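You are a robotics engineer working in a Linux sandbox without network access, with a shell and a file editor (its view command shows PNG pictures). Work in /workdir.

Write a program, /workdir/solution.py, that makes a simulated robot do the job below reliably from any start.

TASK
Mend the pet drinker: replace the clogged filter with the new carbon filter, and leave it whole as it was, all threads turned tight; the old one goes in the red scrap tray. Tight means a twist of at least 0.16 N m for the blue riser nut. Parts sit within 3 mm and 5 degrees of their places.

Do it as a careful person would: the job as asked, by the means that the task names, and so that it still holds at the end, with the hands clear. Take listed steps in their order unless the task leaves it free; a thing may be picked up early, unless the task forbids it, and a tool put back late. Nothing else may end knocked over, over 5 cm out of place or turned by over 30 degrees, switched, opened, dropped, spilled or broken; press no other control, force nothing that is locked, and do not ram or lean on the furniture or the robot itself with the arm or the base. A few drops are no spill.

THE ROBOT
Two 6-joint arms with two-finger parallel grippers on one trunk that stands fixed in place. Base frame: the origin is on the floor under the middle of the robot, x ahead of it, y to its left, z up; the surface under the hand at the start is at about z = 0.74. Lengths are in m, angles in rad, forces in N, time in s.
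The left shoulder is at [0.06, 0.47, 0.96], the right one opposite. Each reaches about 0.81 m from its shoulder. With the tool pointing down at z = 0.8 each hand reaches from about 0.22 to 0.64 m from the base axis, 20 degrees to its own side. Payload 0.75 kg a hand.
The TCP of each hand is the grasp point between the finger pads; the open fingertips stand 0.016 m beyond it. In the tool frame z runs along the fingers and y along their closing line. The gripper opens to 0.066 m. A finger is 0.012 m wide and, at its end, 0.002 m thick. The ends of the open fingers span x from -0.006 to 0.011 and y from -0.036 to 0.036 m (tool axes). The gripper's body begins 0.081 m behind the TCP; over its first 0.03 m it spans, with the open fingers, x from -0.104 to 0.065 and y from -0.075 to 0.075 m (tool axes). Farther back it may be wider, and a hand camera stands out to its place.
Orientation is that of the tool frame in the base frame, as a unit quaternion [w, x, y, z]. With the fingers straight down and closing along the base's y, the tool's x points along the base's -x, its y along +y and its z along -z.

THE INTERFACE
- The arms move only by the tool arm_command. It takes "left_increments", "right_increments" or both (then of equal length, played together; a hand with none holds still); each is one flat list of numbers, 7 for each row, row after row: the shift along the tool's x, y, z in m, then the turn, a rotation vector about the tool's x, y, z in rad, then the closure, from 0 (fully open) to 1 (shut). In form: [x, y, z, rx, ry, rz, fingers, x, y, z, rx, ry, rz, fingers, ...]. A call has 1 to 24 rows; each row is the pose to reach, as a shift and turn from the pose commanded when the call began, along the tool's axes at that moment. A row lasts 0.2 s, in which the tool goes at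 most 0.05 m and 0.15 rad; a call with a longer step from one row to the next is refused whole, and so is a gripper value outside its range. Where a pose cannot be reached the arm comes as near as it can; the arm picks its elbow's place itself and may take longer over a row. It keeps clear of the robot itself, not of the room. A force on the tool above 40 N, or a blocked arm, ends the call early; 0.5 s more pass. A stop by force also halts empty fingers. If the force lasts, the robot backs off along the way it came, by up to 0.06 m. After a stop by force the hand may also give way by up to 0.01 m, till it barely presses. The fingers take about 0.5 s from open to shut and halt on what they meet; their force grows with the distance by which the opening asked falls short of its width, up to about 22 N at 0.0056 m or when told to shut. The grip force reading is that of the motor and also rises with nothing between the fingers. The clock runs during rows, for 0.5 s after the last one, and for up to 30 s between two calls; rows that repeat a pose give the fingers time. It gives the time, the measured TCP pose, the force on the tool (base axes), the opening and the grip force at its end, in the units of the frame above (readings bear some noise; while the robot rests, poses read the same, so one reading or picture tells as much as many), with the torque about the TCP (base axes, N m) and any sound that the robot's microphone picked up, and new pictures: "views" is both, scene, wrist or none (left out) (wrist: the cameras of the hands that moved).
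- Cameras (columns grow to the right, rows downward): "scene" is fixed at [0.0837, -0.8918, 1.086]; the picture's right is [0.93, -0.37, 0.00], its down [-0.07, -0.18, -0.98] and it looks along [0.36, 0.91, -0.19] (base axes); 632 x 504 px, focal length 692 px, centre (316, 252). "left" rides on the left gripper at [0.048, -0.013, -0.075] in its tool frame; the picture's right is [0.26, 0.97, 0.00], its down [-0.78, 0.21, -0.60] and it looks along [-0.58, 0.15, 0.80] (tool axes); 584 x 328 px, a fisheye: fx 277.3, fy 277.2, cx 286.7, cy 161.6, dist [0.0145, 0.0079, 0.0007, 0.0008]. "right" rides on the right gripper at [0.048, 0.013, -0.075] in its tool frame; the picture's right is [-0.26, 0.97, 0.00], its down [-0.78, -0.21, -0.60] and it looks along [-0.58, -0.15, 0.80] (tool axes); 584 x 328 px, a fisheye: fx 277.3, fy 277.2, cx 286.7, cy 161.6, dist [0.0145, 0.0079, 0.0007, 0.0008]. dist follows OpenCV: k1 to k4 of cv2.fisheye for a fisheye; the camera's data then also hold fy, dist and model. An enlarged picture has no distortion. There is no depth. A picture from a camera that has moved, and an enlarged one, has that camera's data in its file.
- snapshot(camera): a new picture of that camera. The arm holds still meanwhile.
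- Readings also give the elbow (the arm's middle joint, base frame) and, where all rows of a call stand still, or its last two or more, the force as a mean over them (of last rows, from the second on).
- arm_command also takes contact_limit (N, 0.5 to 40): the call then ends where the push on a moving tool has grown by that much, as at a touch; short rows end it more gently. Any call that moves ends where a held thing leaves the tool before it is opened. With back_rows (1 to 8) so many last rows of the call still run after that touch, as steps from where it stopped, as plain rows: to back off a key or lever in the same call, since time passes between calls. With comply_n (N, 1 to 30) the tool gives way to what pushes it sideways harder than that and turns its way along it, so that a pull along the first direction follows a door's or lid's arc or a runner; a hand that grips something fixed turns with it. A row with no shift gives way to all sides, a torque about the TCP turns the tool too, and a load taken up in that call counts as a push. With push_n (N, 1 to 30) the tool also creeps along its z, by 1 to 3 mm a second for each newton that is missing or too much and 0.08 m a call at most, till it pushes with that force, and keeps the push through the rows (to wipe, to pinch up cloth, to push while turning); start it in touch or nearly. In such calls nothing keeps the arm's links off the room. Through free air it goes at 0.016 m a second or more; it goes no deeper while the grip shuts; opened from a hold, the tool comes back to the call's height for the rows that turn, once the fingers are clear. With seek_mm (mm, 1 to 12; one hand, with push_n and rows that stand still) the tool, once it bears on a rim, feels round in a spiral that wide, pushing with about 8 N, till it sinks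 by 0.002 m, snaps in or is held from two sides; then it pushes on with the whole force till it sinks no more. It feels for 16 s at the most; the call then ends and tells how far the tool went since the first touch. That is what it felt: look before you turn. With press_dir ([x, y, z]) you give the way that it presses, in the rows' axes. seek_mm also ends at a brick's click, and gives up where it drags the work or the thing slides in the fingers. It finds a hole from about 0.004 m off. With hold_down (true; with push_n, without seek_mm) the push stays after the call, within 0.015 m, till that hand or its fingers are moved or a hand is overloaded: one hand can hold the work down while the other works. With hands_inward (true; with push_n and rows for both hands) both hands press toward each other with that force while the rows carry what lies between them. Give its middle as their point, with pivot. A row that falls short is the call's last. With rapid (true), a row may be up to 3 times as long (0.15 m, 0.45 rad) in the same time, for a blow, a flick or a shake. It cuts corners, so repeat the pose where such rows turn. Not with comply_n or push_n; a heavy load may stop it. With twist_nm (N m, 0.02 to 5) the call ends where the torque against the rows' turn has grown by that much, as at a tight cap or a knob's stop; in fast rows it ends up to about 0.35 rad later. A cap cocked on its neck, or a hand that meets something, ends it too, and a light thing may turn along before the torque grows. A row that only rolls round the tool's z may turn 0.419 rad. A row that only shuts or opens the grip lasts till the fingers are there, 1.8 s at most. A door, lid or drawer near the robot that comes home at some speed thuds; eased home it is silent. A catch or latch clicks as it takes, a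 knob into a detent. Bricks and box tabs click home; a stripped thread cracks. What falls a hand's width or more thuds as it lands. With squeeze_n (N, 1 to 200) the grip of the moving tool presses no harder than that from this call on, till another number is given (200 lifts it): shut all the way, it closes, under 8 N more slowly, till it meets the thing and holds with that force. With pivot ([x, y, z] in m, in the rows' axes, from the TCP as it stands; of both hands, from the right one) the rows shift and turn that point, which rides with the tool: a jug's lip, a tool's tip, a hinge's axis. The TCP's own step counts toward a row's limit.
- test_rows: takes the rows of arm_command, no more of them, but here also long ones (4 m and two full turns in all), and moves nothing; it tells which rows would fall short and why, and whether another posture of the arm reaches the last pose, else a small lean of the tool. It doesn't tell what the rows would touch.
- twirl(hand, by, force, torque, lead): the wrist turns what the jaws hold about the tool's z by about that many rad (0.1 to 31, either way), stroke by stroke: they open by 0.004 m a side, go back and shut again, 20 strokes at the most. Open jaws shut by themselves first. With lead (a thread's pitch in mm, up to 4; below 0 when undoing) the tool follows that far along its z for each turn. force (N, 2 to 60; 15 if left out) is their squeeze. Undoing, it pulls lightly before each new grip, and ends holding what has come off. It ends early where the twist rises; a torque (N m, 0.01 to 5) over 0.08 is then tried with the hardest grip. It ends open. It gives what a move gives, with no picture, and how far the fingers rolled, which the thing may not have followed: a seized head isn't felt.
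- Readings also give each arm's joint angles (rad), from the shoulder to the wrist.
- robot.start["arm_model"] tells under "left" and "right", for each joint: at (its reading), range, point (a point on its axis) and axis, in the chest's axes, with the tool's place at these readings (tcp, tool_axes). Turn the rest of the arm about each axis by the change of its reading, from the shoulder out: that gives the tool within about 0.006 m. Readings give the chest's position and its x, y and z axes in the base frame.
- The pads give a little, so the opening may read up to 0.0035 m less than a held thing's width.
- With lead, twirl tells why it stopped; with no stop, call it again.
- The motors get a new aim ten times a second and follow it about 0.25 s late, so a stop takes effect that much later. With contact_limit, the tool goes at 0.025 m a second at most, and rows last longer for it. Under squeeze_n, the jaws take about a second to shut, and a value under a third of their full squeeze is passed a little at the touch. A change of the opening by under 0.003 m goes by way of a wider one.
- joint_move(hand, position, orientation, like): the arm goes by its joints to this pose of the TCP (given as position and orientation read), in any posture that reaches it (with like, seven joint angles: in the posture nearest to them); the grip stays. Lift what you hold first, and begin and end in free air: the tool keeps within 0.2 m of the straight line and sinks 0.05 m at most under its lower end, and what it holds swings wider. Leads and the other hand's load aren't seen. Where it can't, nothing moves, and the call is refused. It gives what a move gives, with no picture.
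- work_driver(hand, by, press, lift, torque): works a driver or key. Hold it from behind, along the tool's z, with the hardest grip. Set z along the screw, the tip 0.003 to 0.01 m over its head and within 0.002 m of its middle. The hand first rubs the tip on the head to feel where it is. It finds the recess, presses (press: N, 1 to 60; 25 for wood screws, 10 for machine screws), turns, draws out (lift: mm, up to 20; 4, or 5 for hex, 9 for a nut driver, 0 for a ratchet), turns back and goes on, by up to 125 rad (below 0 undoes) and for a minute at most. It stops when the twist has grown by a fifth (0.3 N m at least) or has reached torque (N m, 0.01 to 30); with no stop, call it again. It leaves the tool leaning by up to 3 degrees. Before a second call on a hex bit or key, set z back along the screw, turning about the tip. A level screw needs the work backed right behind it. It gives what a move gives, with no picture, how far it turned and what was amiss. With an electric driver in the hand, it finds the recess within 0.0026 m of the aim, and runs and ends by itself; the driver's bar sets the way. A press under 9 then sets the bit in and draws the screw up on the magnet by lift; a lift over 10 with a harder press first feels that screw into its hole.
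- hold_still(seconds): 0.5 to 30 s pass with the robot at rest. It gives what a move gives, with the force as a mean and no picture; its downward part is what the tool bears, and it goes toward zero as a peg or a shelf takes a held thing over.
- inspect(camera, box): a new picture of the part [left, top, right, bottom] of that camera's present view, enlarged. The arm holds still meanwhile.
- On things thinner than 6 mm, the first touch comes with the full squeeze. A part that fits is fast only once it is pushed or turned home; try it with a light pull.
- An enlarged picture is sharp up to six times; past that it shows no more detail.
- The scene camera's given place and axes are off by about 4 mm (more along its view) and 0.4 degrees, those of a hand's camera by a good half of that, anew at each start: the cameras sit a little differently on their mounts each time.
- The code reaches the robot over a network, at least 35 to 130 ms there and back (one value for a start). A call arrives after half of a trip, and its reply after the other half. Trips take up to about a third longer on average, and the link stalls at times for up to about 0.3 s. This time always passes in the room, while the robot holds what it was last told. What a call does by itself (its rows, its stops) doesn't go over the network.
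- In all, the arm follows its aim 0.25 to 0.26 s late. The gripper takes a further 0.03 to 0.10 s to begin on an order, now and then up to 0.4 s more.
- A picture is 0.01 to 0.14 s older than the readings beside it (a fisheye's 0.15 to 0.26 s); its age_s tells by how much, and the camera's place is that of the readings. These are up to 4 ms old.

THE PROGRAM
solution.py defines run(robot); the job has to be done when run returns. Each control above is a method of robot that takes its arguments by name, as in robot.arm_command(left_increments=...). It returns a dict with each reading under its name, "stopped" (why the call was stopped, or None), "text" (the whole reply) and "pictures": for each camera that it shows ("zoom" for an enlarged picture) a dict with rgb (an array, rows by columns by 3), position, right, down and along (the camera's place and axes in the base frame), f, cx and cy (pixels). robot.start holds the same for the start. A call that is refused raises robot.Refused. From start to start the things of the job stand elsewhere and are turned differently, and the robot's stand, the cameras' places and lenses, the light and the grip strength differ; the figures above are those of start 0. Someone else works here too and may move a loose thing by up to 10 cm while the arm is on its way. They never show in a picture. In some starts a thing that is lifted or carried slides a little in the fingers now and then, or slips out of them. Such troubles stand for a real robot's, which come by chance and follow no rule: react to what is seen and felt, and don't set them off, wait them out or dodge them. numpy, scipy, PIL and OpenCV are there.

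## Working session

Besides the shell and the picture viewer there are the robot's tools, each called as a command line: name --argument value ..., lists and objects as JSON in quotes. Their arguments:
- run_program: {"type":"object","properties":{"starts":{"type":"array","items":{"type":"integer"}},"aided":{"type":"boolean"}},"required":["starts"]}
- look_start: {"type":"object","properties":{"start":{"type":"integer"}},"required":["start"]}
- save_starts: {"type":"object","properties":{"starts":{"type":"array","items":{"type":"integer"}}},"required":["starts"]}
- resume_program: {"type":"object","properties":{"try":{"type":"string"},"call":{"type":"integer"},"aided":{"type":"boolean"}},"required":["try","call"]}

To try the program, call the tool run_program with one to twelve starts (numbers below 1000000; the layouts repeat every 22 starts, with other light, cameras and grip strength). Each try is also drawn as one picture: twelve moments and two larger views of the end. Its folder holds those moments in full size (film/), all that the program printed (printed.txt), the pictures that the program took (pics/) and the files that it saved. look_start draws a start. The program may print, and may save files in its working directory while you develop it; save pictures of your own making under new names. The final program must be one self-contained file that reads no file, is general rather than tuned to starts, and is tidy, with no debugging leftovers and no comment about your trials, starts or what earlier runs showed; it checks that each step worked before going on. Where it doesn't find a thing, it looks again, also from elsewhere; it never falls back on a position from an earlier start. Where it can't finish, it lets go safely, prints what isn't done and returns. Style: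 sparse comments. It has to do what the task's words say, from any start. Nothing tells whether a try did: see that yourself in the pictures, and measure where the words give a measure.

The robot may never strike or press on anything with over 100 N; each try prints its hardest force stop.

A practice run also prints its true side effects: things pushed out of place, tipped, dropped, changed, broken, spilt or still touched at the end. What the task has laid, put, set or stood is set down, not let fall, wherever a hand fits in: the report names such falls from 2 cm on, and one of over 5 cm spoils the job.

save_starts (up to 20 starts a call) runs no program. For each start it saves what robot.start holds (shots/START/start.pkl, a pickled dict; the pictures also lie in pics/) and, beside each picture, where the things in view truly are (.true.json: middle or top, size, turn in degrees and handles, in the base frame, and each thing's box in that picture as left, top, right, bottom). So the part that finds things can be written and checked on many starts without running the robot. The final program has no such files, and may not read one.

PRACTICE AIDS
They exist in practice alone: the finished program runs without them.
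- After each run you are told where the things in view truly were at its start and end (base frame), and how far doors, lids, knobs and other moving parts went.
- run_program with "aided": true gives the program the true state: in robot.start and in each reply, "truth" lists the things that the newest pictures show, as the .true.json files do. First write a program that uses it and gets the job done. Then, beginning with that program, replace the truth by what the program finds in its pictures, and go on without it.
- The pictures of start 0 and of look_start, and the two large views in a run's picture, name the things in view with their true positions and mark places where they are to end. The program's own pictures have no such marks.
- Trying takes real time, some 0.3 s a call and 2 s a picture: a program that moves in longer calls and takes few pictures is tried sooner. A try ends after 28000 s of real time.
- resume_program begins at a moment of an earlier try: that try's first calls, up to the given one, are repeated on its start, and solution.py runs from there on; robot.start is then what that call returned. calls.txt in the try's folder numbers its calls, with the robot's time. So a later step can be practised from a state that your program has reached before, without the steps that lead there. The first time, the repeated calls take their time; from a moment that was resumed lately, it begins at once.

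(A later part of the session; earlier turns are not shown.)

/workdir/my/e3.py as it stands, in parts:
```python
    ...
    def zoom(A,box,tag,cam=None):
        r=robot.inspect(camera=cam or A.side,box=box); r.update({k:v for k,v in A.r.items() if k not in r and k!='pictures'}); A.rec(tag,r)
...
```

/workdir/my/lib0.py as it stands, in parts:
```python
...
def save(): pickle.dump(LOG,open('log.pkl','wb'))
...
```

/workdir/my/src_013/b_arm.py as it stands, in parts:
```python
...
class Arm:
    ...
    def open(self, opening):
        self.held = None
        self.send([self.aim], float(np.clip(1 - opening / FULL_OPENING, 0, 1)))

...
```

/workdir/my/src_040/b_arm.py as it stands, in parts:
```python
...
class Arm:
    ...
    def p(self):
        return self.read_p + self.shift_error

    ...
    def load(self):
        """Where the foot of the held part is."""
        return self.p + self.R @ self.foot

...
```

run_program --starts '[66046,66047,66048,66049,66050,66051,66052,66053,66054,66055,66056,66057]'

```text
start 66046: the program ran to its end; ended at 827 s after 448 calls; force stops 0; side effects: none; picture: runs/040_start66046/film.png
truly, at the start (base frame, m): carbon filter middle [0.296, -0.009, 0.76], turned 158.0 degrees; white drinking dish middle [0.43, 0.102, 0.851], turned -90.0 degrees; green leaf spout middle [0.43, 0.102, 0.88], turned -90.0 degrees; orange spout cap middle [0.43, 0.102, 0.896], turned -90.0 degrees; drinker scrap top [0.475, -0.208, 0.753], turned -90.0 degrees; pet drinker tank middle [0.43, 0.102, 0.822], turned -90.0 degrees; grey drinker board middle [0.4, 0.102, 0.744], turned -90.0 degrees; red scrap tray middle [0.475, -0.208, 0.764], turned -90.0 degrees; pet drinker leaflet middle [0.69, 0.102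, 0.873], turned -90.0 degrees
truly, at the end (base frame, m): carbon filter middle [0.421, 0.111, 0.818], turned 146.0 degrees; white drinking dish middle [0.421, 0.111, 0.851], turned -92.0 degrees; green leaf spout middle [0.421, 0.111, 0.88], turned -89.0 degrees; orange spout cap middle [0.421, 0.11, 0.896], turned -90.0 degrees; clogged filter middle [0.476, -0.207, 0.764], turned -137.0 degrees; drinker scrap top [0.475, -0.208, 0.753], turned -90.0 degrees; red scrap tray middle [0.475, -0.208, 0.764], turned -90.0 degrees; pet drinker tank middle [0.421, 0.11, 0.822], turned -90.0 degrees; grey drinker board middle [0.4, 0.102, 0.744], turned -90.0 degrees
the sieve slipped out of the fingers: trying again
the clogged filter slipped out of the fingers: trying again
The drinker is mended.

start 66047: the program ran to its end; ended at 780 s after 415 calls; force stops 0; side effects: none; picture: runs/040_start66047/film.png
truly, at the start (base frame, m): carbon filter middle [0.311, 0.045, 0.76], turned 132.0 degrees; steel hair sieve middle [0.48, 0.202, 0.832], turned -90.0 degrees; white drinking dish middle [0.48, 0.202, 0.851], turned -90.0 degrees; green leaf spout middle [0.48, 0.202, 0.88], turned -90.0 degrees; orange spout cap middle [0.48, 0.202, 0.896], turned -90.0 degrees; clogged filter middle [0.48, 0.202, 0.818], turned -90.0 degrees; drinker scrap top [0.525, -0.108, 0.753], turned -90.0 degrees; red scrap tray middle [0.525, -0.108, 0.764], turned -90.0 degrees; pet drinker tank middle [0.48, 0.202, 0.822], turned -90.0 degrees; grey drinker board middle [0.45, 0.202, 0.744], turned -90.0 degrees
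truly, at the end (base frame, m): carbon filter middle [0.482, 0.203, 0.818], turned 142.0 degrees; steel hair sieve middle [0.482, 0.203, 0.832], turned -93.0 degrees; white drinking dish middle [0.482, 0.203, 0.851], turned -94.0 degrees; green leaf spout middle [0.482, 0.204, 0.88], turned -99.0 degrees; orange spout cap middle [0.482, 0.203, 0.896], turned -90.0 degrees; clogged filter middle [0.525, -0.107, 0.764], turned -108.0 degrees; drinker scrap top [0.525, -0.108, 0.753], turned -90.0 degrees; pet drinker tank middle [0.482, 0.203, 0.822], turned -92.0 degrees; grey drinker board middle [0.45, 0.202, 0.744], turned -90.0 degrees; red scrap tray middle [0.525, -0.108, 0.764], turned -90.0 degrees; pet drinker leaflet middle [0.74, 0.202, 0.873], turned -90.0 degrees
The drinker is mended.

start 66048: the program ran to its end; ended at 846 s after 446 calls; force stops 0; side effects: none; picture: runs/040_start66048/film.png
truly, at the start (base frame, m): carbon filter middle [0.254, -0.113, 0.76], turned 135.0 degrees; steel hair sieve middle [0.43, 0.052, 0.832], turned -90.0 degrees; white drinking dish middle [0.43, 0.052, 0.851], turned -90.0 degrees; green leaf spout middle [0.43, 0.052, 0.88], turned -90.0 degrees; blue riser nut middle [0.43, 0.052, 0.866], turned -90.0 degrees; orange spout cap middle [0.43, 0.052, 0.896], turned -90.0 degrees; drinker scrap top [0.475, -0.258, 0.753], turned -90.0 degrees; pet drinker tank middle [0.43, 0.052, 0.822], turned -90.0 degrees; grey drinker board middle [0.4, 0.052, 0.744], turned -90.0 degrees; red scrap tray middle [0.475, -0.258, 0.764], turned -90.0 degrees; pet drinker leaflet middle [0.69, 0.052, 0.873], turned -90.0 degrees
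truly, at the end (base frame, m): carbon filter middle [0.426, 0.055, 0.818], turned 143.0 degrees; steel hair sieve middle [0.426, 0.055, 0.832], turned -92.0 degrees; white drinking dish middle [0.425, 0.055, 0.851], turned -92.0 degrees; green leaf spout middle [0.426, 0.055, 0.88], turned -90.0 degrees; blue riser nut middle [0.426, 0.056, 0.866], turned 26.0 degrees; orange spout cap middle [0.426, 0.056, 0.896], turned -89.0 degrees; clogged filter middle [0.475, -0.261, 0.764], turned -91.0 degrees; drinker scrap top [0.475, -0.258, 0.753], turned -90.0 degrees; red scrap tray middle [0.475, -0.258, 0.764], turned -90.0 degrees; pet drinker tank middle [0.426, 0.056, 0.822], turned -90.0 degrees
The drinker is mended.

start 66049: the program ran to its end; ended at 752 s after 408 calls; force stops 0; side effects: none; picture: runs/040_start66049/film.png
truly, at the start (base frame, m): carbon filter middle [0.32, -0.105, 0.76], turned -101.0 degrees; steel hair sieve middle [0.48, 0.152, 0.832], turned -90.0 degrees; white drinking dish middle [0.48, 0.152, 0.851], turned -90.0 degrees; green leaf spout middle [0.48, 0.152, 0.88], turned -90.0 degrees; blue riser nut middle [0.48, 0.152, 0.866], turned -90.0 degrees; orange spout cap middle [0.48, 0.152, 0.896], turned -90.0 degrees; drinker scrap top [0.525, -0.158, 0.753], turned -90.0 degrees; pet drinker tank middle [0.48, 0.152, 0.822], turned -90.0 degrees; grey drinker board middle [0.45, 0.152, 0.744], turned -90.0 degrees; red scrap tray middle [0.525, -0.158, 0.764], turned -90.0 degrees
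truly, at the end (base frame, m): carbon filter middle [0.478, 0.153, 0.818], turned -97.0 degrees; steel hair sieve middle [0.479, 0.153, 0.832], turned -93.0 degrees; white drinking dish middle [0.479, 0.153, 0.851], turned -94.0 degrees; green leaf spout middle [0.478, 0.153, 0.88], turned -96.0 degrees; blue riser nut middle [0.478, 0.152, 0.866], turned 36.0 degrees; orange spout cap middle [0.478, 0.152, 0.896], turned -104.0 degrees; clogged filter middle [0.524, -0.154, 0.764], turned -119.0 degrees; drinker scrap top [0.525, -0.158, 0.753], turned -90.0 degrees; pet drinker tank middle [0.478, 0.152, 0.822], turned -92.0 degrees; grey drinker board middle [0.45, 0.152, 0.744], turned -90.0 degrees; red scrap tray middle [0.525, -0.158, 0.764], turned -90.0 degrees
The drinker is mended.

start 66050: the program ran to its end; ended at 786 s after 407 calls; force stops 0; side effects: none; picture: runs/040_start66050/film.png
truly, at the start (base frame, m): carbon filter middle [0.275, -0.083, 0.76], turned -14.0 degrees; steel hair sieve middle [0.43, 0.152, 0.832], turned -90.0 degrees; white drinking dish middle [0.43, 0.152, 0.851], turned -90.0 degrees; green leaf spout middle [0.43, 0.152, 0.88], turned -90.0 degrees; blue riser nut middle [0.43, 0.152, 0.866], turned -90.0 degrees; orange spout cap middle [0.43, 0.152, 0.896], turned -90.0 degrees; clogged filter middle [0.43, 0.152, 0.818], turned -90.0 degrees; drinker scrap top [0.475, -0.158, 0.753], turned -90.0 degrees; pet drinker tank middle [0.43, 0.152, 0.822], turned -90.0 degrees; red scrap tray middle [0.475, -0.158, 0.764], turned -90.0 degrees; grey drinker board middle [0.4, 0.152, 0.744], turned -90.0 degrees; pet drinker leaflet middle [0.69, 0.152, 0.873], turned -90.0 degrees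; pink wafer rail middle [0.375, -0.118, 0.565], turned -90.0 degrees; red striped ridge stick middle [0.429, -0.118, 0.568], turned 0.0 degrees
truly, at the end (base frame, m): carbon filter middle [0.429, 0.152, 0.818], turned -30.0 degrees; steel hair sieve middle [0.429, 0.153, 0.832], turned -91.0 degrees; white drinking dish middle [0.429, 0.152, 0.851], turned -91.0 degrees; green leaf spout middle [0.429, 0.153, 0.88], turned -90.0 degrees; blue riser nut middle [0.43, 0.152, 0.866], turned 15.0 degrees; orange spout cap middle [0.43, 0.152, 0.896], turned -90.0 degrees; clogged filter middle [0.478, -0.154, 0.764], turned -90.0 degrees; drinker scrap top [0.475, -0.158, 0.753], turned -90.0 degrees; pet drinker tank middle [0.43, 0.152, 0.822], turned -90.0 degrees; red scrap tray middle [0.475, -0.158, 0.764], turned -90.0 degrees; grey drinker board middle [0.4, 0.152, 0.744], turned -90.0 degrees; pet drinker leaflet middle [0.69, 0.152, 0.873], turned -90.0 degrees
The drinker is mended.

start 66051: the program ran to its end; ended at 880 s after 470 calls; force stops 0; side effects: none; picture: runs/040_start66051/film.png
truly, at the start (base frame, m): carbon filter middle [0.317, -0.092, 0.76], turned 91.0 degrees; white drinking dish middle [0.43, 0.052, 0.851], turned -90.0 degrees; green leaf spout middle [0.43, 0.052, 0.88], turned -90.0 degrees; orange spout cap middle [0.43, 0.052, 0.896], turned -90.0 degrees; drinker scrap top [0.475, -0.258, 0.753], turned -90.0 degrees; pet drinker tank middle [0.43, 0.052, 0.822], turned -90.0 degrees; red scrap tray middle [0.475, -0.258, 0.764], turned -90.0 degrees; grey drinker board middle [0.4, 0.052, 0.744], turned -90.0 degrees; pet drinker leaflet middle [0.69, 0.052, 0.873], turned -90.0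 degrees
truly, at the end (base frame, m): carbon filter middle [0.423, 0.053, 0.818], turned 160.0 degrees; white drinking dish middle [0.423, 0.053, 0.851], turned -83.0 degrees; green leaf spout middle [0.422, 0.053, 0.88], turned -81.0 degrees; orange spout cap middle [0.422, 0.053, 0.896], turned -82.0 degrees; clogged filter middle [0.477, -0.256, 0.764], turned -80.0 degrees; drinker scrap top [0.475, -0.258, 0.753], turned -90.0 degrees; red scrap tray middle [0.475, -0.258, 0.764], turned -90.0 degrees; pet drinker tank middle [0.422, 0.053, 0.822], turned -82.0 degrees
The drinker is mended.

start 66052: the program ran to its end; ended at 836 s after 418 calls; force stops 0; side effects: none; picture: runs/040_start66052/film.png
truly, at the start (base frame, m): carbon filter middle [0.388, -0.009, 0.76], turned 175.0 degrees; steel hair sieve middle [0.48, 0.152, 0.832], turned -90.0 degrees; white drinking dish middle [0.48, 0.152, 0.851], turned -90.0 degrees; green leaf spout middle [0.48, 0.152, 0.88], turned -90.0 degrees; blue riser nut middle [0.48, 0.152, 0.866], turned -90.0 degrees; orange spout cap middle [0.48, 0.152, 0.896], turned -90.0 degrees; drinker scrap top [0.525, -0.158, 0.753], turned -90.0 degrees; pet drinker tank middle [0.48, 0.152, 0.822], turned -90.0 degrees; grey drinker board middle [0.45, 0.152, 0.744], turned -90.0 degrees; red scrap tray middle [0.525, -0.158, 0.764], turned -90.0 degrees
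truly, at the end (base frame, m): carbon filter middle [0.478, 0.151, 0.818], turned -157.0 degrees; steel hair sieve middle [0.478, 0.151, 0.832], turned -92.0 degrees; white drinking dish middle [0.478, 0.15, 0.851], turned -92.0 degrees; green leaf spout middle [0.477, 0.15, 0.88], turned -93.0 degrees; blue riser nut middle [0.478, 0.15, 0.866], turned 12.0 degrees; orange spout cap middle [0.478, 0.15, 0.896], turned -91.0 degrees; clogged filter middle [0.523, -0.154, 0.764], turned -122.0 degrees; drinker scrap top [0.525, -0.158, 0.753], turned -90.0 degrees; pet drinker tank middle [0.478, 0.15, 0.822], turned -90.0 degrees; grey drinker board middle [0.45, 0.152, 0.744], turned -90.0 degrees; red scrap tray middle [0.525, -0.158, 0.764], turned -90.0 degrees
The drinker is mended.

start 66053: the program ran to its end; ended at 813 s after 450 calls; force stops 0; side effects: none; picture: runs/040_start66053/film.png
truly, at the start (base frame, m): carbon filter middle [0.385, -0.04, 0.76], turned 17.0 degrees; steel hair sieve middle [0.53, 0.202, 0.832], turned -90.0 degrees; white drinking dish middle [0.53, 0.202, 0.851], turned -90.0 degrees; green leaf spout middle [0.53, 0.202, 0.88], turned -90.0 degrees; blue riser nut middle [0.53, 0.202, 0.866], turned -90.0 degrees; orange spout cap middle [0.53, 0.202, 0.896], turned -90.0 degrees; clogged filter middle [0.53, 0.202, 0.818], turned -90.0 degrees; drinker scrap top [0.575, -0.108, 0.753], turned -90.0 degrees; pet drinker tank middle [0.53, 0.202, 0.822], turned -90.0 degrees; grey drinker board middle [0.5, 0.202, 0.744], turned -90.0 degrees; red scrap tray middle [0.575, -0.108, 0.764], turned -90.0 degrees; pet drinker leaflet middle [0.79, 0.202, 0.873], turned -90.0 degrees
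truly, at the end (base frame, m): carbon filter middle [0.527, 0.204, 0.818], turned 31.0 degrees; steel hair sieve middle [0.527, 0.204, 0.832], turned -94.0 degrees; white drinking dish middle [0.526, 0.204, 0.851], turned -94.0 degrees; green leaf spout middle [0.526, 0.205, 0.88], turned -93.0 degrees; blue riser nut middle [0.526, 0.204, 0.866], turned 10.0 degrees; orange spout cap middle [0.526, 0.204, 0.896], turned -96.0 degrees; clogged filter middle [0.573, -0.106, 0.764], turned -116.0 degrees; drinker scrap top [0.575, -0.108, 0.753], turned -90.0 degrees; pet drinker tank middle [0.526, 0.204, 0.822], turned -89.0 degrees; grey drinker board middle [0.5, 0.202, 0.744], turned -90.0 degrees; red scrap tray middle [0.575, -0.108, 0.764], turned -90.0 degrees
The drinker is mended.

start 66054: the program ran to its end; ended at 850 s after 442 calls; force stops 0; side effects: none; picture: runs/040_start66054/film.png
truly, at the start (base frame, m): carbon filter middle [0.342, -0.12, 0.76], turned 16.0 degrees; steel hair sieve middle [0.48, 0.102, 0.832], turned -90.0 degrees; white drinking dish middle [0.48, 0.102, 0.851], turned -90.0 degrees; green leaf spout middle [0.48, 0.102, 0.88], turned -90.0 degrees; blue riser nut middle [0.48, 0.102, 0.866], turned -90.0 degrees; orange spout cap middle [0.48, 0.102, 0.896], turned -90.0 degrees; drinker scrap top [0.525, -0.208, 0.753], turned -90.0 degrees; pet drinker tank middle [0.48, 0.102, 0.822], turned -90.0 degrees; grey drinker board middle [0.45, 0.102, 0.744], turned -90.0 degrees; red scrap tray middle [0.525, -0.208, 0.764], turned -90.0 degrees
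truly, at the end (base frame, m): carbon filter middle [0.478, 0.106, 0.818], turned 23.0 degrees; steel hair sieve middle [0.478, 0.106, 0.832], turned -91.0 degrees; white drinking dish middle [0.478, 0.106, 0.851], turned -91.0 degrees; green leaf spout middle [0.477, 0.107, 0.88], turned -94.0 degrees; blue riser nut middle [0.477, 0.106, 0.866], turned 11.0 degrees; orange spout cap middle [0.477, 0.106, 0.896], turned -91.0 degrees; clogged filter middle [0.523, -0.206, 0.764], turned -92.0 degrees; drinker scrap top [0.525, -0.208, 0.753], turned -90.0 degrees; red scrap tray middle [0.525, -0.208, 0.764], turned -90.0 degrees; pet drinker tank middle [0.477, 0.106, 0.822], turned -90.0 degrees; grey drinker board middle [0.45, 0.102, 0.744], turned -90.0 degrees
The drinker is mended.

start 66055: the program ran to its end; ended at 923 s after 465 calls; force stops 0; side effects: none; picture: runs/040_start66055/film.png
truly, at the start (base frame, m): carbon filter middle [0.27, -0.082, 0.76], turned -171.0 degrees; white drinking dish middle [0.43, 0.102, 0.851], turned -90.0 degrees; green leaf spout middle [0.43, 0.102, 0.88], turned -90.0 degrees; orange spout cap middle [0.43, 0.102, 0.896], turned -90.0 degrees; drinker scrap top [0.475, -0.208, 0.753], turned -90.0 degrees; pet drinker tank middle [0.43, 0.102, 0.822], turned -90.0 degrees; grey drinker board middle [0.4, 0.102, 0.744], turned -90.0 degrees; red scrap tray middle [0.475, -0.208, 0.764], turned -90.0 degrees; pet drinker leaflet middle [0.69, 0.102, 0.873], turned -90.0 degrees
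truly, at the end (base frame, m): carbon filter middle [0.427, 0.103, 0.818], turned -172.0 degrees; white drinking dish middle [0.427, 0.103, 0.851], turned -92.0 degrees; green leaf spout middle [0.428, 0.104, 0.88], turned -91.0 degrees; orange spout cap middle [0.427, 0.104, 0.896], turned -103.0 degrees; clogged filter middle [0.475, -0.205, 0.764], turned -101.0 degrees; drinker scrap top [0.475, -0.208, 0.753], turned -90.0 degrees; red scrap tray middle [0.475, -0.208, 0.764], turned -90.0 degrees; pet drinker tank middle [0.427, 0.104, 0.822], turned -90.0 degrees; grey drinker board middle [0.4, 0.102, 0.744], turned -90.0 degrees
the clogged filter slipped out of the fingers: trying again
the clogged filter slipped out of the fingers: trying again
The drinker is mended.

start 66056: the program ran to its end; ended at 865 s after 444 calls; force stops 0; side effects: none; picture: runs/040_start66056/film.png
truly, at the start (base frame, m): carbon filter middle [0.301, -0.15, 0.76], turned 33.0 degrees; white drinking dish middle [0.43, 0.052, 0.851], turned -90.0 degrees; green leaf spout middle [0.43, 0.052, 0.88], turned -90.0 degrees; orange spout cap middle [0.43, 0.052, 0.896], turned -90.0 degrees; drinker scrap top [0.475, -0.258, 0.753], turned -90.0 degrees; pet drinker tank middle [0.43, 0.052, 0.822], turned -90.0 degrees; grey drinker board middle [0.4, 0.052, 0.744], turned -90.0 degrees; red scrap tray middle [0.475, -0.258, 0.764], turned -90.0 degrees; pet drinker leaflet middle [0.69, 0.052, 0.873], turned -90.0 degrees
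truly, at the end (base frame, m): carbon filter middle [0.429, 0.054, 0.818], turned 29.0 degrees; white drinking dish middle [0.429, 0.055, 0.851], turned -92.0 degrees; green leaf spout middle [0.429, 0.055, 0.88], turned -93.0 degrees; orange spout cap middle [0.429, 0.054, 0.896], turned -91.0 degrees; clogged filter middle [0.476, -0.258, 0.764], turned -91.0 degrees; drinker scrap top [0.475, -0.258, 0.753], turned -90.0 degrees; red scrap tray middle [0.475, -0.258, 0.764], turned -90.0 degrees; pet drinker tank middle [0.429, 0.054, 0.822], turned -91.0 degrees
the sieve slipped out of the fingers: trying again
The drinker is mended.

start 66057: the program ran to its end; ended at 844 s after 422 calls; force stops 0; side effects: none; picture: runs/040_start66057/film.png
truly, at the start (base frame, m): carbon filter middle [0.384, 0.005, 0.76], turned -95.0 degrees; steel hair sieve middle [0.53, 0.152, 0.832], turned -90.0 degrees; white drinking dish middle [0.53, 0.152, 0.851], turned -90.0 degrees; green leaf spout middle [0.53, 0.152, 0.88], turned -90.0 degrees; orange spout cap middle [0.53, 0.152, 0.896], turned -90.0 degrees; clogged filter middle [0.53, 0.152, 0.818], turned -90.0 degrees; drinker scrap top [0.575, -0.158, 0.753], turned -90.0 degrees; pet drinker tank middle [0.53, 0.152, 0.822], turned -90.0 degrees; grey drinker board middle [0.5, 0.152, 0.744], turned -90.0 degrees; red scrap tray middle [0.575, -0.158, 0.764], turned -90.0 degrees
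truly, at the end (base frame, m): carbon filter middle [0.519, 0.158, 0.818], turned -98.0 degrees; steel hair sieve middle [0.52, 0.158, 0.832], turned -95.0 degrees; white drinking dish middle [0.52, 0.158, 0.851], turned -96.0 degrees; green leaf spout middle [0.519, 0.158, 0.88], turned -96.0 degrees; blue riser nut middle [0.519, 0.158, 0.866], turned -12.0 degrees; orange spout cap middle [0.519, 0.158, 0.896], turned -90.0 degrees; clogged filter middle [0.574, -0.155, 0.764], turned -112.0 degrees; drinker scrap top [0.575, -0.158, 0.753], turned -90.0 degrees; pet drinker tank middle [0.519, 0.158, 0.822], turned -95.0 degrees; grey drinker board middle [0.5, 0.152, 0.744], turned -90.0 degrees; red scrap tray middle [0.575, -0.158, 0.764], turned -90.0 degrees
the leaf slipped out of the fingers: trying again
The drinker is mended.
```

```bash
cd /workdir; cat my/ends.py; python3 my/ends.py '040_*'; cmp solution.py my/final_040.py && echo same; cat runs/040_*/printed.txt | sort | uniq -c
```

```text
import glob,sys
from PIL import Image,ImageDraw
runs=sorted(glob.glob('runs/%s'%sys.argv[1]))
out=Image.new('RGB',(4*400,(len(runs)+3)//4*318))
for k,r in enumerate(runs):
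    im=Image.open(r+'/film.png').convert('RGB').crop((994,400,1246,600)).resize((400,318),Image.LANCZOS)
    ImageDraw.Draw(im).text((4,304),r[5:],fill='yellow'); out.paste(im,(k%4*400,k//4*318))
out.save('my/ends.png')
same
     12 The drinker is mended.
      3 the clogged filter slipped out of the fingers: trying again
      1 the leaf slipped out of the fingers: trying again
      2 the sieve slipped out of the fingers: trying again
```

View /workdir/my/ends.png

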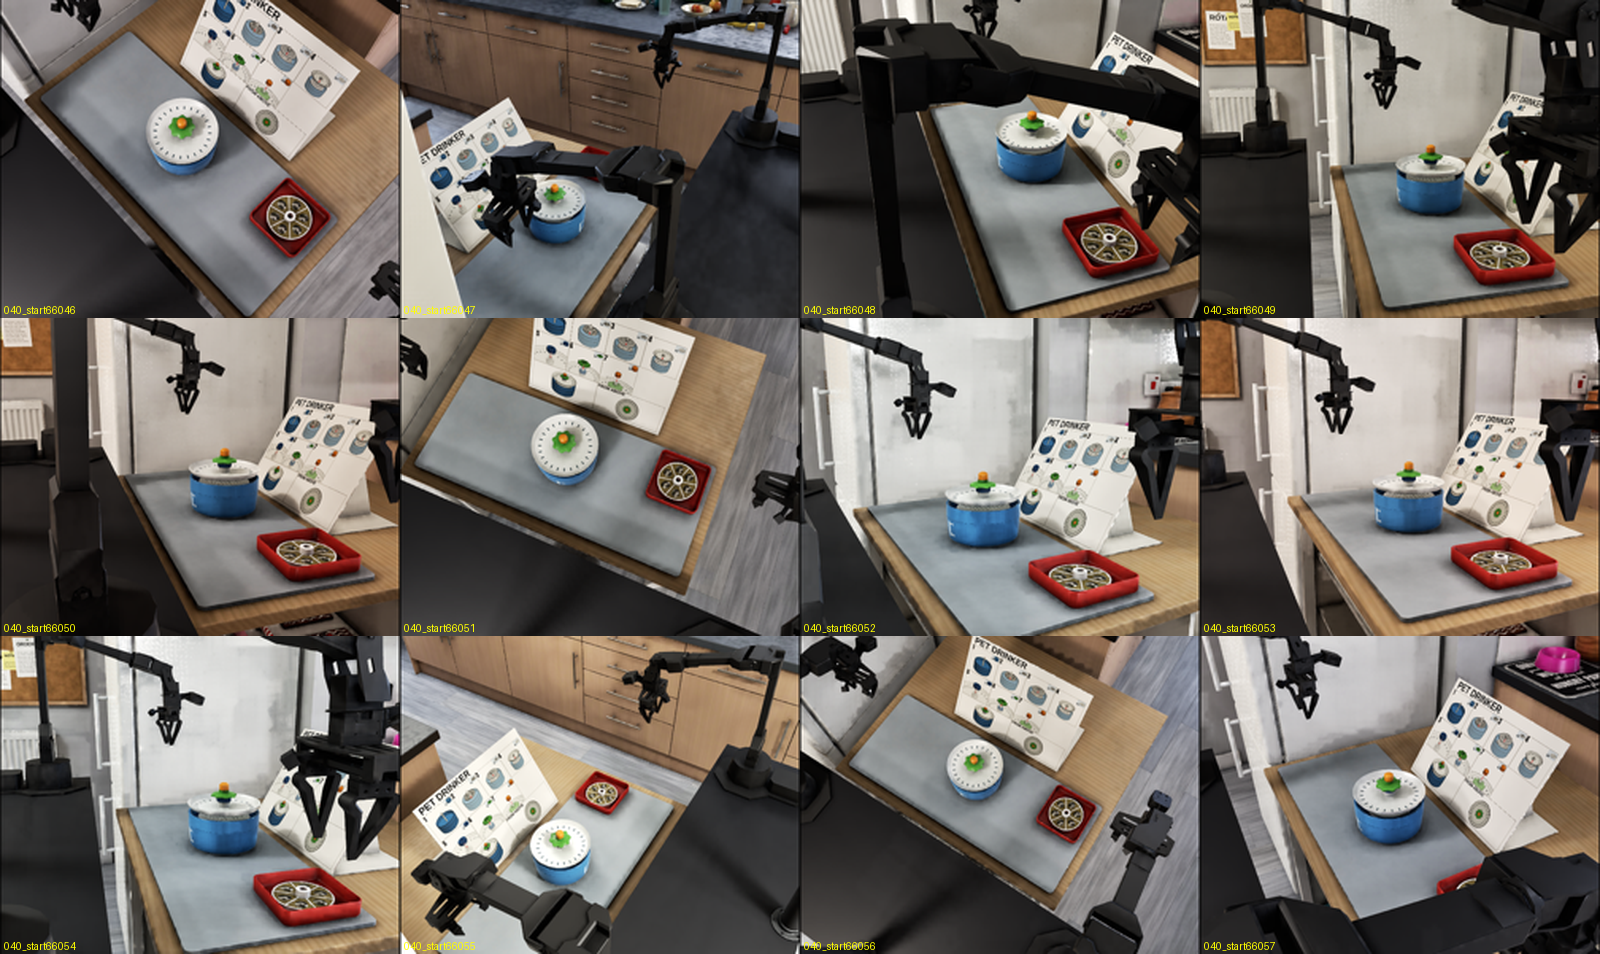

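View /workdir/runs/040_start66055/film.png

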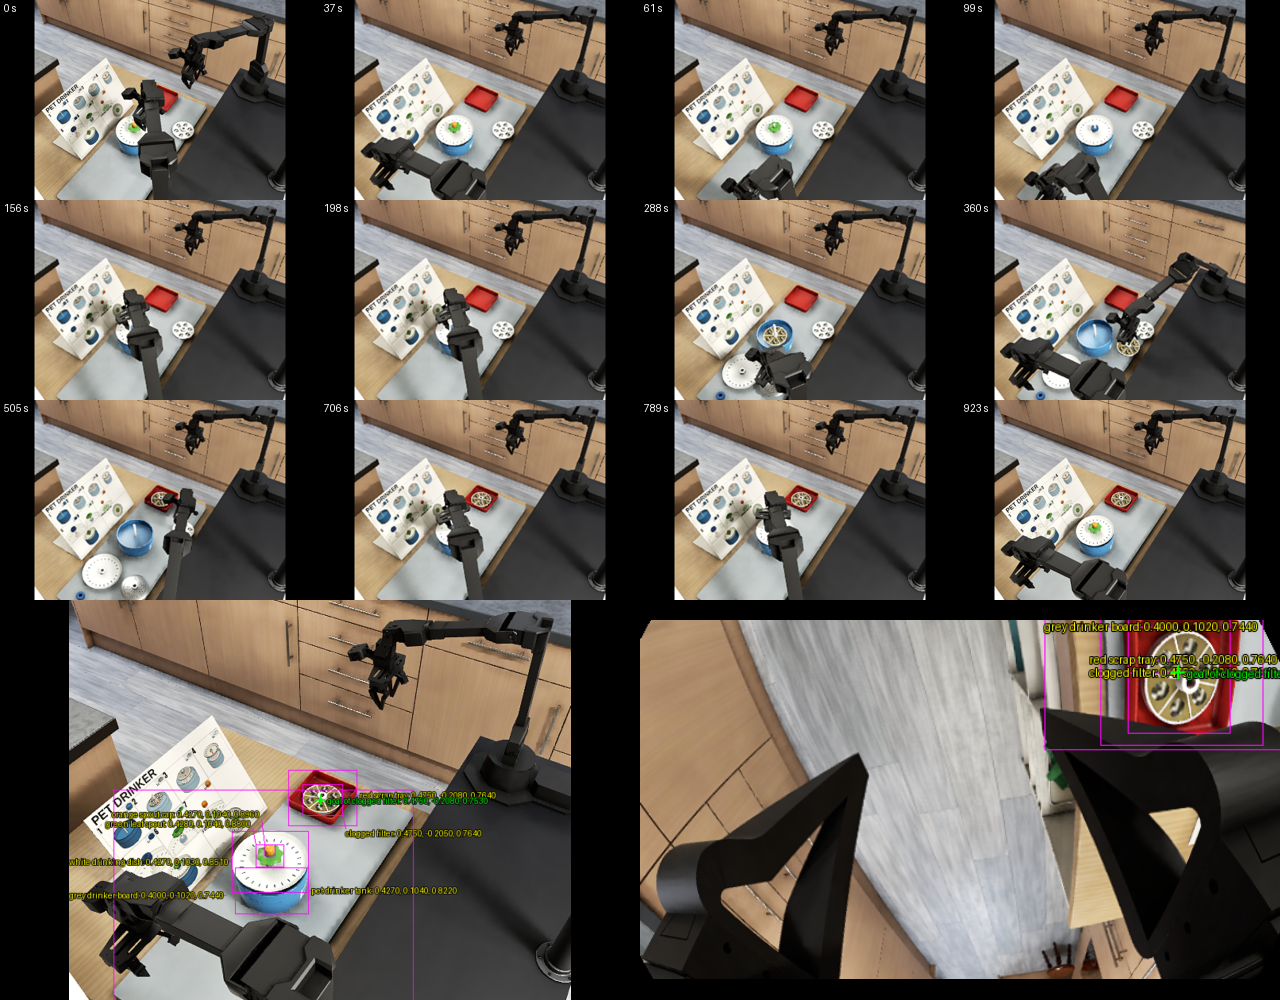

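run_program --starts '[66058,66059,66060,66061,66062,66063,66064,66065,66066,66067]'

```text
start 66058: the program ran to its end; ended at 822 s after 427 calls; force stops 0; side effects: none; picture: runs/041_start66058/film.png
truly, at the start (base frame, m): carbon filter middle [0.365, -0.045, 0.76], turned -118.0 degrees; steel hair sieve middle [0.48, 0.202, 0.832], turned -90.0 degrees; white drinking dish middle [0.48, 0.202, 0.851], turned -90.0 degrees; green leaf spout middle [0.48, 0.202, 0.88], turned -90.0 degrees; blue riser nut middle [0.48, 0.202, 0.866], turned -90.0 degrees; orange spout cap middle [0.48, 0.202, 0.896], turned -90.0 degrees; clogged filter middle [0.48, 0.202, 0.818], turned -90.0 degrees; drinker scrap top [0.525, -0.108, 0.753], turned -90.0 degrees; pet drinker tank middle [0.48, 0.202, 0.822], turned -90.0 degrees; grey drinker board middle [0.45, 0.202, 0.744], turned -90.0 degrees; red scrap tray middle [0.525, -0.108, 0.764], turned -90.0 degrees; pet drinker leaflet middle [0.74, 0.202, 0.873], turned -90.0 degrees
truly, at the end (base frame, m): carbon filter middle [0.476, 0.202, 0.818], turned -97.0 degrees; steel hair sieve middle [0.476, 0.202, 0.832], turned -94.0 degrees; white drinking dish middle [0.476, 0.202, 0.851], turned -94.0 degrees; green leaf spout middle [0.476, 0.203, 0.88], turned -89.0 degrees; blue riser nut middle [0.476, 0.202, 0.866], turned 7.0 degrees; orange spout cap middle [0.476, 0.202, 0.896], turned -90.0 degrees; clogged filter middle [0.526, -0.105, 0.764], turned -117.0 degrees; drinker scrap top [0.525, -0.108, 0.753], turned -90.0 degrees; pet drinker tank middle [0.476, 0.202, 0.822], turned -92.0 degrees; grey drinker board middle [0.45, 0.202, 0.744], turned -90.0 degrees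; red scrap tray middle [0.525, -0.108, 0.764], turned -90.0 degrees; pet drinker leaflet middle [0.74, 0.202, 0.873], turned -90.0 degrees
The drinker is mended.

start 66059: the program ran to its end; ended at 1870 s after 864 calls; force stops 0; side effects: none; picture: runs/041_start66059/film.png
truly, at the start (base frame, m): carbon filter middle [0.312, -0.067, 0.76], turned 104.0 degrees; steel hair sieve middle [0.43, 0.052, 0.832], turned -90.0 degrees; white drinking dish middle [0.43, 0.052, 0.851], turned -90.0 degrees; green leaf spout middle [0.43, 0.052, 0.88], turned -90.0 degrees; blue riser nut middle [0.43, 0.052, 0.866], turned -90.0 degrees; orange spout cap middle [0.43, 0.052, 0.896], turned -90.0 degrees; drinker scrap top [0.475, -0.258, 0.753], turned -90.0 degrees; pet drinker tank middle [0.43, 0.052, 0.822], turned -90.0 degrees; grey drinker board middle [0.4, 0.052, 0.744], turned -90.0 degrees; red scrap tray middle [0.475, -0.258, 0.764], turned -90.0 degrees; pet drinker leaflet middle [0.69, 0.052, 0.873], turned -90.0 degrees
truly, at the end (base frame, m): carbon filter middle [0.426, 0.055, 0.818], turned 85.0 degrees; steel hair sieve middle [0.426, 0.055, 0.832], turned -92.0 degrees; white drinking dish middle [0.426, 0.055, 0.851], turned -89.0 degrees; green leaf spout middle [0.426, 0.055, 0.88], turned -91.0 degrees; blue riser nut middle [0.426, 0.055, 0.866], turned 10.0 degrees; orange spout cap middle [0.316, 0.377, 0.757], turned 139.0 degrees; clogged filter middle [0.469, -0.257, 0.764], turned -95.0 degrees; drinker scrap top [0.475, -0.258, 0.753], turned -90.0 degrees; red scrap tray middle [0.475, -0.258, 0.764], turned -90.0 degrees; pet drinker tank middle [0.426, 0.055, 0.822], turned -95.0 degrees
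the cap slipped out of the fingers: trying again
the cap does not go on the riser: trying again
the cap does not go on the riser: trying again
the cap does not go on the riser: trying again
the cap does not go on the riser: trying again
the cap does not go on the riser: trying again
the cap does not go on the riser: trying again
the cap does not go on the riser: trying again
the cap does not go on the riser: trying again
Not finished, as the cap gave trouble too often. Not done: fit the cap, scrap the clogged filter.

start 66060: the program ran to its end; ended at 769 s after 395 calls; force stops 0; side effects: none; picture: runs/041_start66060/film.png
truly, at the start (base frame, m): carbon filter middle [0.324, 0.08, 0.76], turned 104.0 degrees; steel hair sieve middle [0.43, 0.202, 0.832], turned -90.0 degrees; white drinking dish middle [0.43, 0.202, 0.851], turned -90.0 degrees; green leaf spout middle [0.43, 0.202, 0.88], turned -90.0 degrees; blue riser nut middle [0.43, 0.202, 0.866], turned -90.0 degrees; clogged filter middle [0.43, 0.202, 0.818], turned -90.0 degrees; drinker scrap top [0.475, -0.108, 0.753], turned -90.0 degrees; red scrap tray middle [0.475, -0.108, 0.764], turned -90.0 degrees; pet drinker tank middle [0.43, 0.202, 0.822], turned -90.0 degrees; grey drinker board middle [0.4, 0.202, 0.744], turned -90.0 degrees; pet drinker leaflet middle [0.69, 0.202, 0.873], turned -90.0 degrees
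truly, at the end (base frame, m): carbon filter middle [0.426, 0.2, 0.818], turned 81.0 degrees; steel hair sieve middle [0.426, 0.2, 0.832], turned -95.0 degrees; white drinking dish middle [0.426, 0.2, 0.851], turned -95.0 degrees; green leaf spout middle [0.425, 0.2, 0.88], turned -95.0 degrees; orange spout cap middle [0.426, 0.2, 0.896], turned -90.0 degrees; clogged filter middle [0.476, -0.105, 0.764], turned -91.0 degrees; drinker scrap top [0.475, -0.108, 0.753], turned -90.0 degrees; pet drinker tank middle [0.426, 0.2, 0.822], turned -94.0 degrees; grey drinker board middle [0.4, 0.202, 0.744], turned -90.0 degrees; pet drinker leaflet middle [0.69, 0.202, 0.873], turned -90.0 degrees; red scrap tray middle [0.475, -0.108, 0.764], turned -90.0 degrees
The drinker is mended.

start 66061: the program ran to its end; ended at 873 s after 446 calls; force stops 0; side effects: none; picture: runs/041_start66061/film.png
truly, at the start (base frame, m): carbon filter middle [0.353, -0.102, 0.76], turned 69.0 degrees; steel hair sieve middle [0.48, 0.102, 0.832], turned -90.0 degrees; white drinking dish middle [0.48, 0.102, 0.851], turned -90.0 degrees; green leaf spout middle [0.48, 0.102, 0.88], turned -90.0 degrees; orange spout cap middle [0.48, 0.102, 0.896], turned -90.0 degrees; clogged filter middle [0.48, 0.102, 0.818], turned -90.0 degrees; drinker scrap top [0.525, -0.208, 0.753], turned -90.0 degrees; pet drinker tank middle [0.48, 0.102, 0.822], turned -90.0 degrees; grey drinker board middle [0.45, 0.102, 0.744], turned -90.0 degrees; red scrap tray middle [0.525, -0.208, 0.764], turned -90.0 degrees; pet drinker leaflet middle [0.74, 0.102, 0.873], turned -90.0 degrees
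truly, at the end (base frame, m): carbon filter middle [0.468, 0.108, 0.818], turned 72.0 degrees; steel hair sieve middle [0.468, 0.108, 0.832], turned -102.0 degrees; white drinking dish middle [0.468, 0.108, 0.851], turned -102.0 degrees; green leaf spout middle [0.467, 0.109, 0.88], turned -110.0 degrees; orange spout cap middle [0.467, 0.108, 0.896], turned -90.0 degrees; clogged filter middle [0.524, -0.208, 0.764], turned -92.0 degrees; drinker scrap top [0.525, -0.208, 0.753], turned -90.0 degrees; red scrap tray middle [0.525, -0.208, 0.764], turned -90.0 degrees; pet drinker tank middle [0.467, 0.108, 0.822], turned -101.0 degrees; grey drinker board middle [0.45, 0.102, 0.744], turned -90.0 degrees
the dish slipped out of the fingers: trying again
The drinker is mended.

start 66062: the program ran to its end; ended at 790 s after 411 calls; force stops 0; side effects: none; picture: runs/041_start66062/film.png
truly, at the start (base frame, m): carbon filter middle [0.442, 0.003, 0.76], turned -23.0 degrees; steel hair sieve middle [0.43, 0.152, 0.832], turned -90.0 degrees; white drinking dish middle [0.43, 0.152, 0.851], turned -90.0 degrees; green leaf spout middle [0.43, 0.152, 0.88], turned -90.0 degrees; blue riser nut middle [0.43, 0.152, 0.866], turned -90.0 degrees; orange spout cap middle [0.43, 0.152, 0.896], turned -90.0 degrees; clogged filter middle [0.43, 0.152, 0.818], turned -90.0 degrees; drinker scrap top [0.475, -0.158, 0.753], turned -90.0 degrees; pet drinker tank middle [0.43, 0.152, 0.822], turned -90.0 degrees; red scrap tray middle [0.475, -0.158, 0.764], turned -90.0 degrees; grey drinker board middle [0.4, 0.152, 0.744], turned -90.0 degrees; pet drinker leaflet middle [0.69, 0.152, 0.873], turned -90.0 degrees
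truly, at the end (base frame, m): carbon filter middle [0.427, 0.155, 0.818], turned -28.0 degrees; steel hair sieve middle [0.428, 0.155, 0.832], turned -91.0 degrees; white drinking dish middle [0.427, 0.155, 0.851], turned -87.0 degrees; green leaf spout middle [0.426, 0.155, 0.88], turned -89.0 degrees; blue riser nut middle [0.427, 0.155, 0.866], turned 19.0 degrees; orange spout cap middle [0.427, 0.155, 0.896], turned -91.0 degrees; clogged filter middle [0.477, -0.156, 0.764], turned -86.0 degrees; drinker scrap top [0.475, -0.158, 0.753], turned -90.0 degrees; pet drinker tank middle [0.427, 0.155, 0.822], turned -87.0 degrees; red scrap tray middle [0.475, -0.158, 0.764], turned -90.0 degrees; grey drinker board middle [0.4, 0.152, 0.744], turned -90.0 degrees; pet drinker leaflet middle [0.69, 0.152, 0.873], turned -90.0 degrees
The drinker is mended.

start 66063: the program ran to its end; ended at 917 s after 471 calls; force stops 0; side effects: none; picture: runs/041_start66063/film.png
truly, at the start (base frame, m): carbon filter middle [0.366, 0.062, 0.76], turned 112.0 degrees; steel hair sieve middle [0.53, 0.152, 0.832], turned -90.0 degrees; white drinking dish middle [0.53, 0.152, 0.851], turned -90.0 degrees; green leaf spout middle [0.53, 0.152, 0.88], turned -90.0 degrees; blue riser nut middle [0.53, 0.152, 0.866], turned -90.0 degrees; orange spout cap middle [0.53, 0.152, 0.896], turned -90.0 degrees; drinker scrap top [0.575, -0.158, 0.753], turned -90.0 degrees; red scrap tray middle [0.575, -0.158, 0.764], turned -90.0 degrees; pet drinker tank middle [0.53, 0.152, 0.822], turned -90.0 degrees; grey drinker board middle [0.5, 0.152, 0.744], turned -90.0 degrees
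truly, at the end (base frame, m): carbon filter middle [0.518, 0.155, 0.818], turned 74.0 degrees; steel hair sieve middle [0.518, 0.155, 0.832], turned -100.0 degrees; white drinking dish middle [0.518, 0.155, 0.851], turned -101.0 degrees; green leaf spout middle [0.518, 0.155, 0.88], turned -101.0 degrees; blue riser nut middle [0.517, 0.155, 0.866], turned -17.0 degrees; orange spout cap middle [0.517, 0.155, 0.896], turned -91.0 degrees; clogged filter middle [0.578, -0.156, 0.764], turned -123.0 degrees; drinker scrap top [0.575, -0.158, 0.753], turned -90.0 degrees; pet drinker tank middle [0.517, 0.155, 0.822], turned -99.0 degrees; grey drinker board middle [0.5, 0.152, 0.744], turned -90.0 degrees; red scrap tray middle [0.575, -0.158, 0.764], turned -90.0 degrees
The drinker is mended.

start 66064: the program ran to its end; ended at 843 s after 416 calls; force stops 0; side effects: none; picture: runs/041_start66064/film.png
truly, at the start (base frame, m): carbon filter middle [0.3, -0.049, 0.76], turned 84.0 degrees; white drinking dish middle [0.43, 0.052, 0.851], turned -90.0 degrees; green leaf spout middle [0.43, 0.052, 0.88], turned -90.0 degrees; blue riser nut middle [0.43, 0.052, 0.866], turned -90.0 degrees; orange spout cap middle [0.43, 0.052, 0.896], turned -90.0 degrees; clogged filter middle [0.43, 0.052, 0.818], turned -90.0 degrees; drinker scrap top [0.475, -0.258, 0.753], turned -90.0 degrees; pet drinker tank middle [0.43, 0.052, 0.822], turned -90.0 degrees; grey drinker board middle [0.4, 0.052, 0.744], turned -90.0 degrees; red scrap tray middle [0.475, -0.258, 0.764], turned -90.0 degrees; pet drinker leaflet middle [0.69, 0.052, 0.873], turned -90.0 degrees
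truly, at the end (base frame, m): carbon filter middle [0.429, 0.058, 0.818], turned 81.0 degrees; white drinking dish middle [0.429, 0.058, 0.851], turned -98.0 degrees; green leaf spout middle [0.429, 0.059, 0.88], turned -94.0 degrees; orange spout cap middle [0.428, 0.058, 0.896], turned -91.0 degrees; clogged filter middle [0.478, -0.254, 0.764], turned -88.0 degrees; drinker scrap top [0.475, -0.258, 0.753], turned -90.0 degrees; red scrap tray middle [0.475, -0.258, 0.764], turned -90.0 degrees; pet drinker tank middle [0.428, 0.058, 0.822], turned -93.0 degrees
The drinker is mended.

start 66065: the program ran to its end; ended at 902 s after 469 calls; force stops 0; side effects: none; picture: runs/041_start66065/film.png
truly, at the start (base frame, m): carbon filter middle [0.325, -0.109, 0.76], turned -55.0 degrees; white drinking dish middle [0.48, 0.102, 0.851], turned -90.0 degrees; green leaf spout middle [0.48, 0.102, 0.88], turned -90.0 degrees; orange spout cap middle [0.48, 0.102, 0.896], turned -90.0 degrees; clogged filter middle [0.48, 0.102, 0.818], turned -90.0 degrees; drinker scrap top [0.525, -0.208, 0.753], turned -90.0 degrees; red scrap tray middle [0.525, -0.208, 0.764], turned -90.0 degrees; pet drinker tank middle [0.48, 0.102, 0.822], turned -90.0 degrees; grey drinker board middle [0.45, 0.102, 0.744], turned -90.0 degrees
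truly, at the end (base frame, m): carbon filter middle [0.469, 0.105, 0.818], turned -30.0 degrees; white drinking dish middle [0.469, 0.105, 0.851], turned -95.0 degrees; green leaf spout middle [0.47, 0.105, 0.88], turned -95.0 degrees; orange spout cap middle [0.47, 0.105, 0.896], turned -90.0 degrees; clogged filter middle [0.525, -0.205, 0.764], turned -89.0 degrees; drinker scrap top [0.525, -0.208, 0.753], turned -90.0 degrees; red scrap tray middle [0.525, -0.208, 0.764], turned -90.0 degrees; pet drinker tank middle [0.47, 0.105, 0.822], turned -94.0 degrees; grey drinker board middle [0.45, 0.102, 0.744], turned -90.0 degrees
the fingers did not close on the nut: trying again
The drinker is mended.

start 66066: the program ran to its end; ended at 848 s after 437 calls; force stops 0; side effects: none; picture: runs/041_start66066/film.png
truly, at the start (base frame, m): carbon filter middle [0.281, -0.16, 0.76], turned 135.0 degrees; white drinking dish middle [0.43, 0.052, 0.851], turned -90.0 degrees; green leaf spout middle [0.43, 0.052, 0.88], turned -90.0 degrees; blue riser nut middle [0.43, 0.052, 0.866], turned -90.0 degrees; orange spout cap middle [0.43, 0.052, 0.896], turned -90.0 degrees; drinker scrap top [0.475, -0.258, 0.753], turned -90.0 degrees; pet drinker tank middle [0.43, 0.052, 0.822], turned -90.0 degrees; grey drinker board middle [0.4, 0.052, 0.744], turned -90.0 degrees; red scrap tray middle [0.475, -0.258, 0.764], turned -90.0 degrees; pet drinker leaflet middle [0.69, 0.052, 0.873], turned -90.0 degrees
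truly, at the end (base frame, m): carbon filter middle [0.426, 0.052, 0.818], turned 145.0 degrees; white drinking dish middle [0.426, 0.051, 0.851], turned -91.0 degrees; green leaf spout middle [0.425, 0.051, 0.88], turned -90.0 degrees; orange spout cap middle [0.425, 0.051, 0.896], turned -91.0 degrees; clogged filter middle [0.478, -0.251, 0.764], turned -88.0 degrees; drinker scrap top [0.475, -0.258, 0.753], turned -90.0 degrees; red scrap tray middle [0.475, -0.258, 0.764], turned -90.0 degrees; pet drinker tank middle [0.425, 0.051, 0.822], turned -88.0 degrees
The drinker is mended.

start 66067: the program ran to its end; ended at 811 s after 424 calls; force stops 0; side effects: none; picture: runs/041_start66067/film.png
truly, at the start (base frame, m): carbon filter middle [0.445, 0.008, 0.76], turned -139.0 degrees; white drinking dish middle [0.43, 0.152, 0.851], turned -90.0 degrees; green leaf spout middle [0.43, 0.152, 0.88], turned -90.0 degrees; orange spout cap middle [0.43, 0.152, 0.896], turned -90.0 degrees; drinker scrap top [0.475, -0.158, 0.753], turned -90.0 degrees; pet drinker tank middle [0.43, 0.152, 0.822], turned -90.0 degrees; grey drinker board middle [0.4, 0.152, 0.744], turned -90.0 degrees; pet drinker leaflet middle [0.69, 0.152, 0.873], turned -90.0 degrees; red scrap tray middle [0.475, -0.158, 0.764], turned -90.0 degrees
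truly, at the end (base frame, m): carbon filter middle [0.431, 0.152, 0.818], turned -142.0 degrees; white drinking dish middle [0.431, 0.152, 0.851], turned -91.0 degrees; green leaf spout middle [0.43, 0.153, 0.88], turned -90.0 degrees; orange spout cap middle [0.43, 0.152, 0.896], turned -92.0 degrees; clogged filter middle [0.475, -0.158, 0.764], turned -120.0 degrees; drinker scrap top [0.475, -0.158, 0.753], turned -90.0 degrees; pet drinker tank middle [0.43, 0.152, 0.822], turned -90.0 degrees; red scrap tray middle [0.475, -0.158, 0.764], turned -90.0 degrees; grey drinker board middle [0.4, 0.152, 0.744], turned -90.0 degrees; pet drinker leaflet middle [0.69, 0.152, 0.873], turned -90.0 degrees
The drinker is mended.
```

```bash
cd /workdir; cat my/zooms.py; python3 - <<'E'
import json,glob,numpy as np
from PIL import Image,ImageDraw
fs=[]
for f in sorted(glob.glob('/workdir/runs/041_start66059/pics/*zoom.json'),key=lambda f:int(f.split('/')[-1].split('_')[0])):
    j=json.load(open(f)); p=j['position']; n=int(f.split('/')[-1].split('_')[0])
    if 28<n<60 or (p[1]>.33 and p[0]<.3): fs.append((n,f))
print([n for n,f in fs])
fs=fs[:9]
out=Image.new('RGB',(3*500,3*320))
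for k,(n,f) in enumerate(fs):
    im=Image.open(f[:-4]+'png').convert('RGB').resize((500,320)); ImageDraw.Draw(im).text((4,4),str(n),fill='yellow'); out.paste(im,(k%3*500,k//3*320))
out.save('/workdir/my/z.png')
E
python3 my/ends.py '041_*'
```

```text
import sys,glob
from PIL import Image,ImageDraw
r,lo,hi,cols,w=sys.argv[1],int(sys.argv[2]),int(sys.argv[3]),int(sys.argv[4]),int(sys.argv[5])
fs=[f for f in sorted(glob.glob('runs/%s/pics/*zoom.png'%r)) if lo<=int(f.split('/')[-1][:3])<=hi]
h=w*23//36; out=Image.new('RGB',(cols*w,(len(fs)+cols-1)//cols*h))
for k,f in enumerate(fs):
    im=Image.open(f).convert('RGB').resize((w,h),Image.LANCZOS); ImageDraw.Draw(im).text((3,3),f.split('/')[-1][:3],fill='yellow'); out.paste(im,(k%cols*w,k//cols*h))
out.save('my/z.png')
[42, 48, 53, 511, 518, 524, 530, 574, 580, 587, 593, 634, 640, 646, 652, 690, 696, 703, 712, 750, 756, 763, 769, 809, 815, 821, 828, 865, 871, 878, 883, 925, 931]
```

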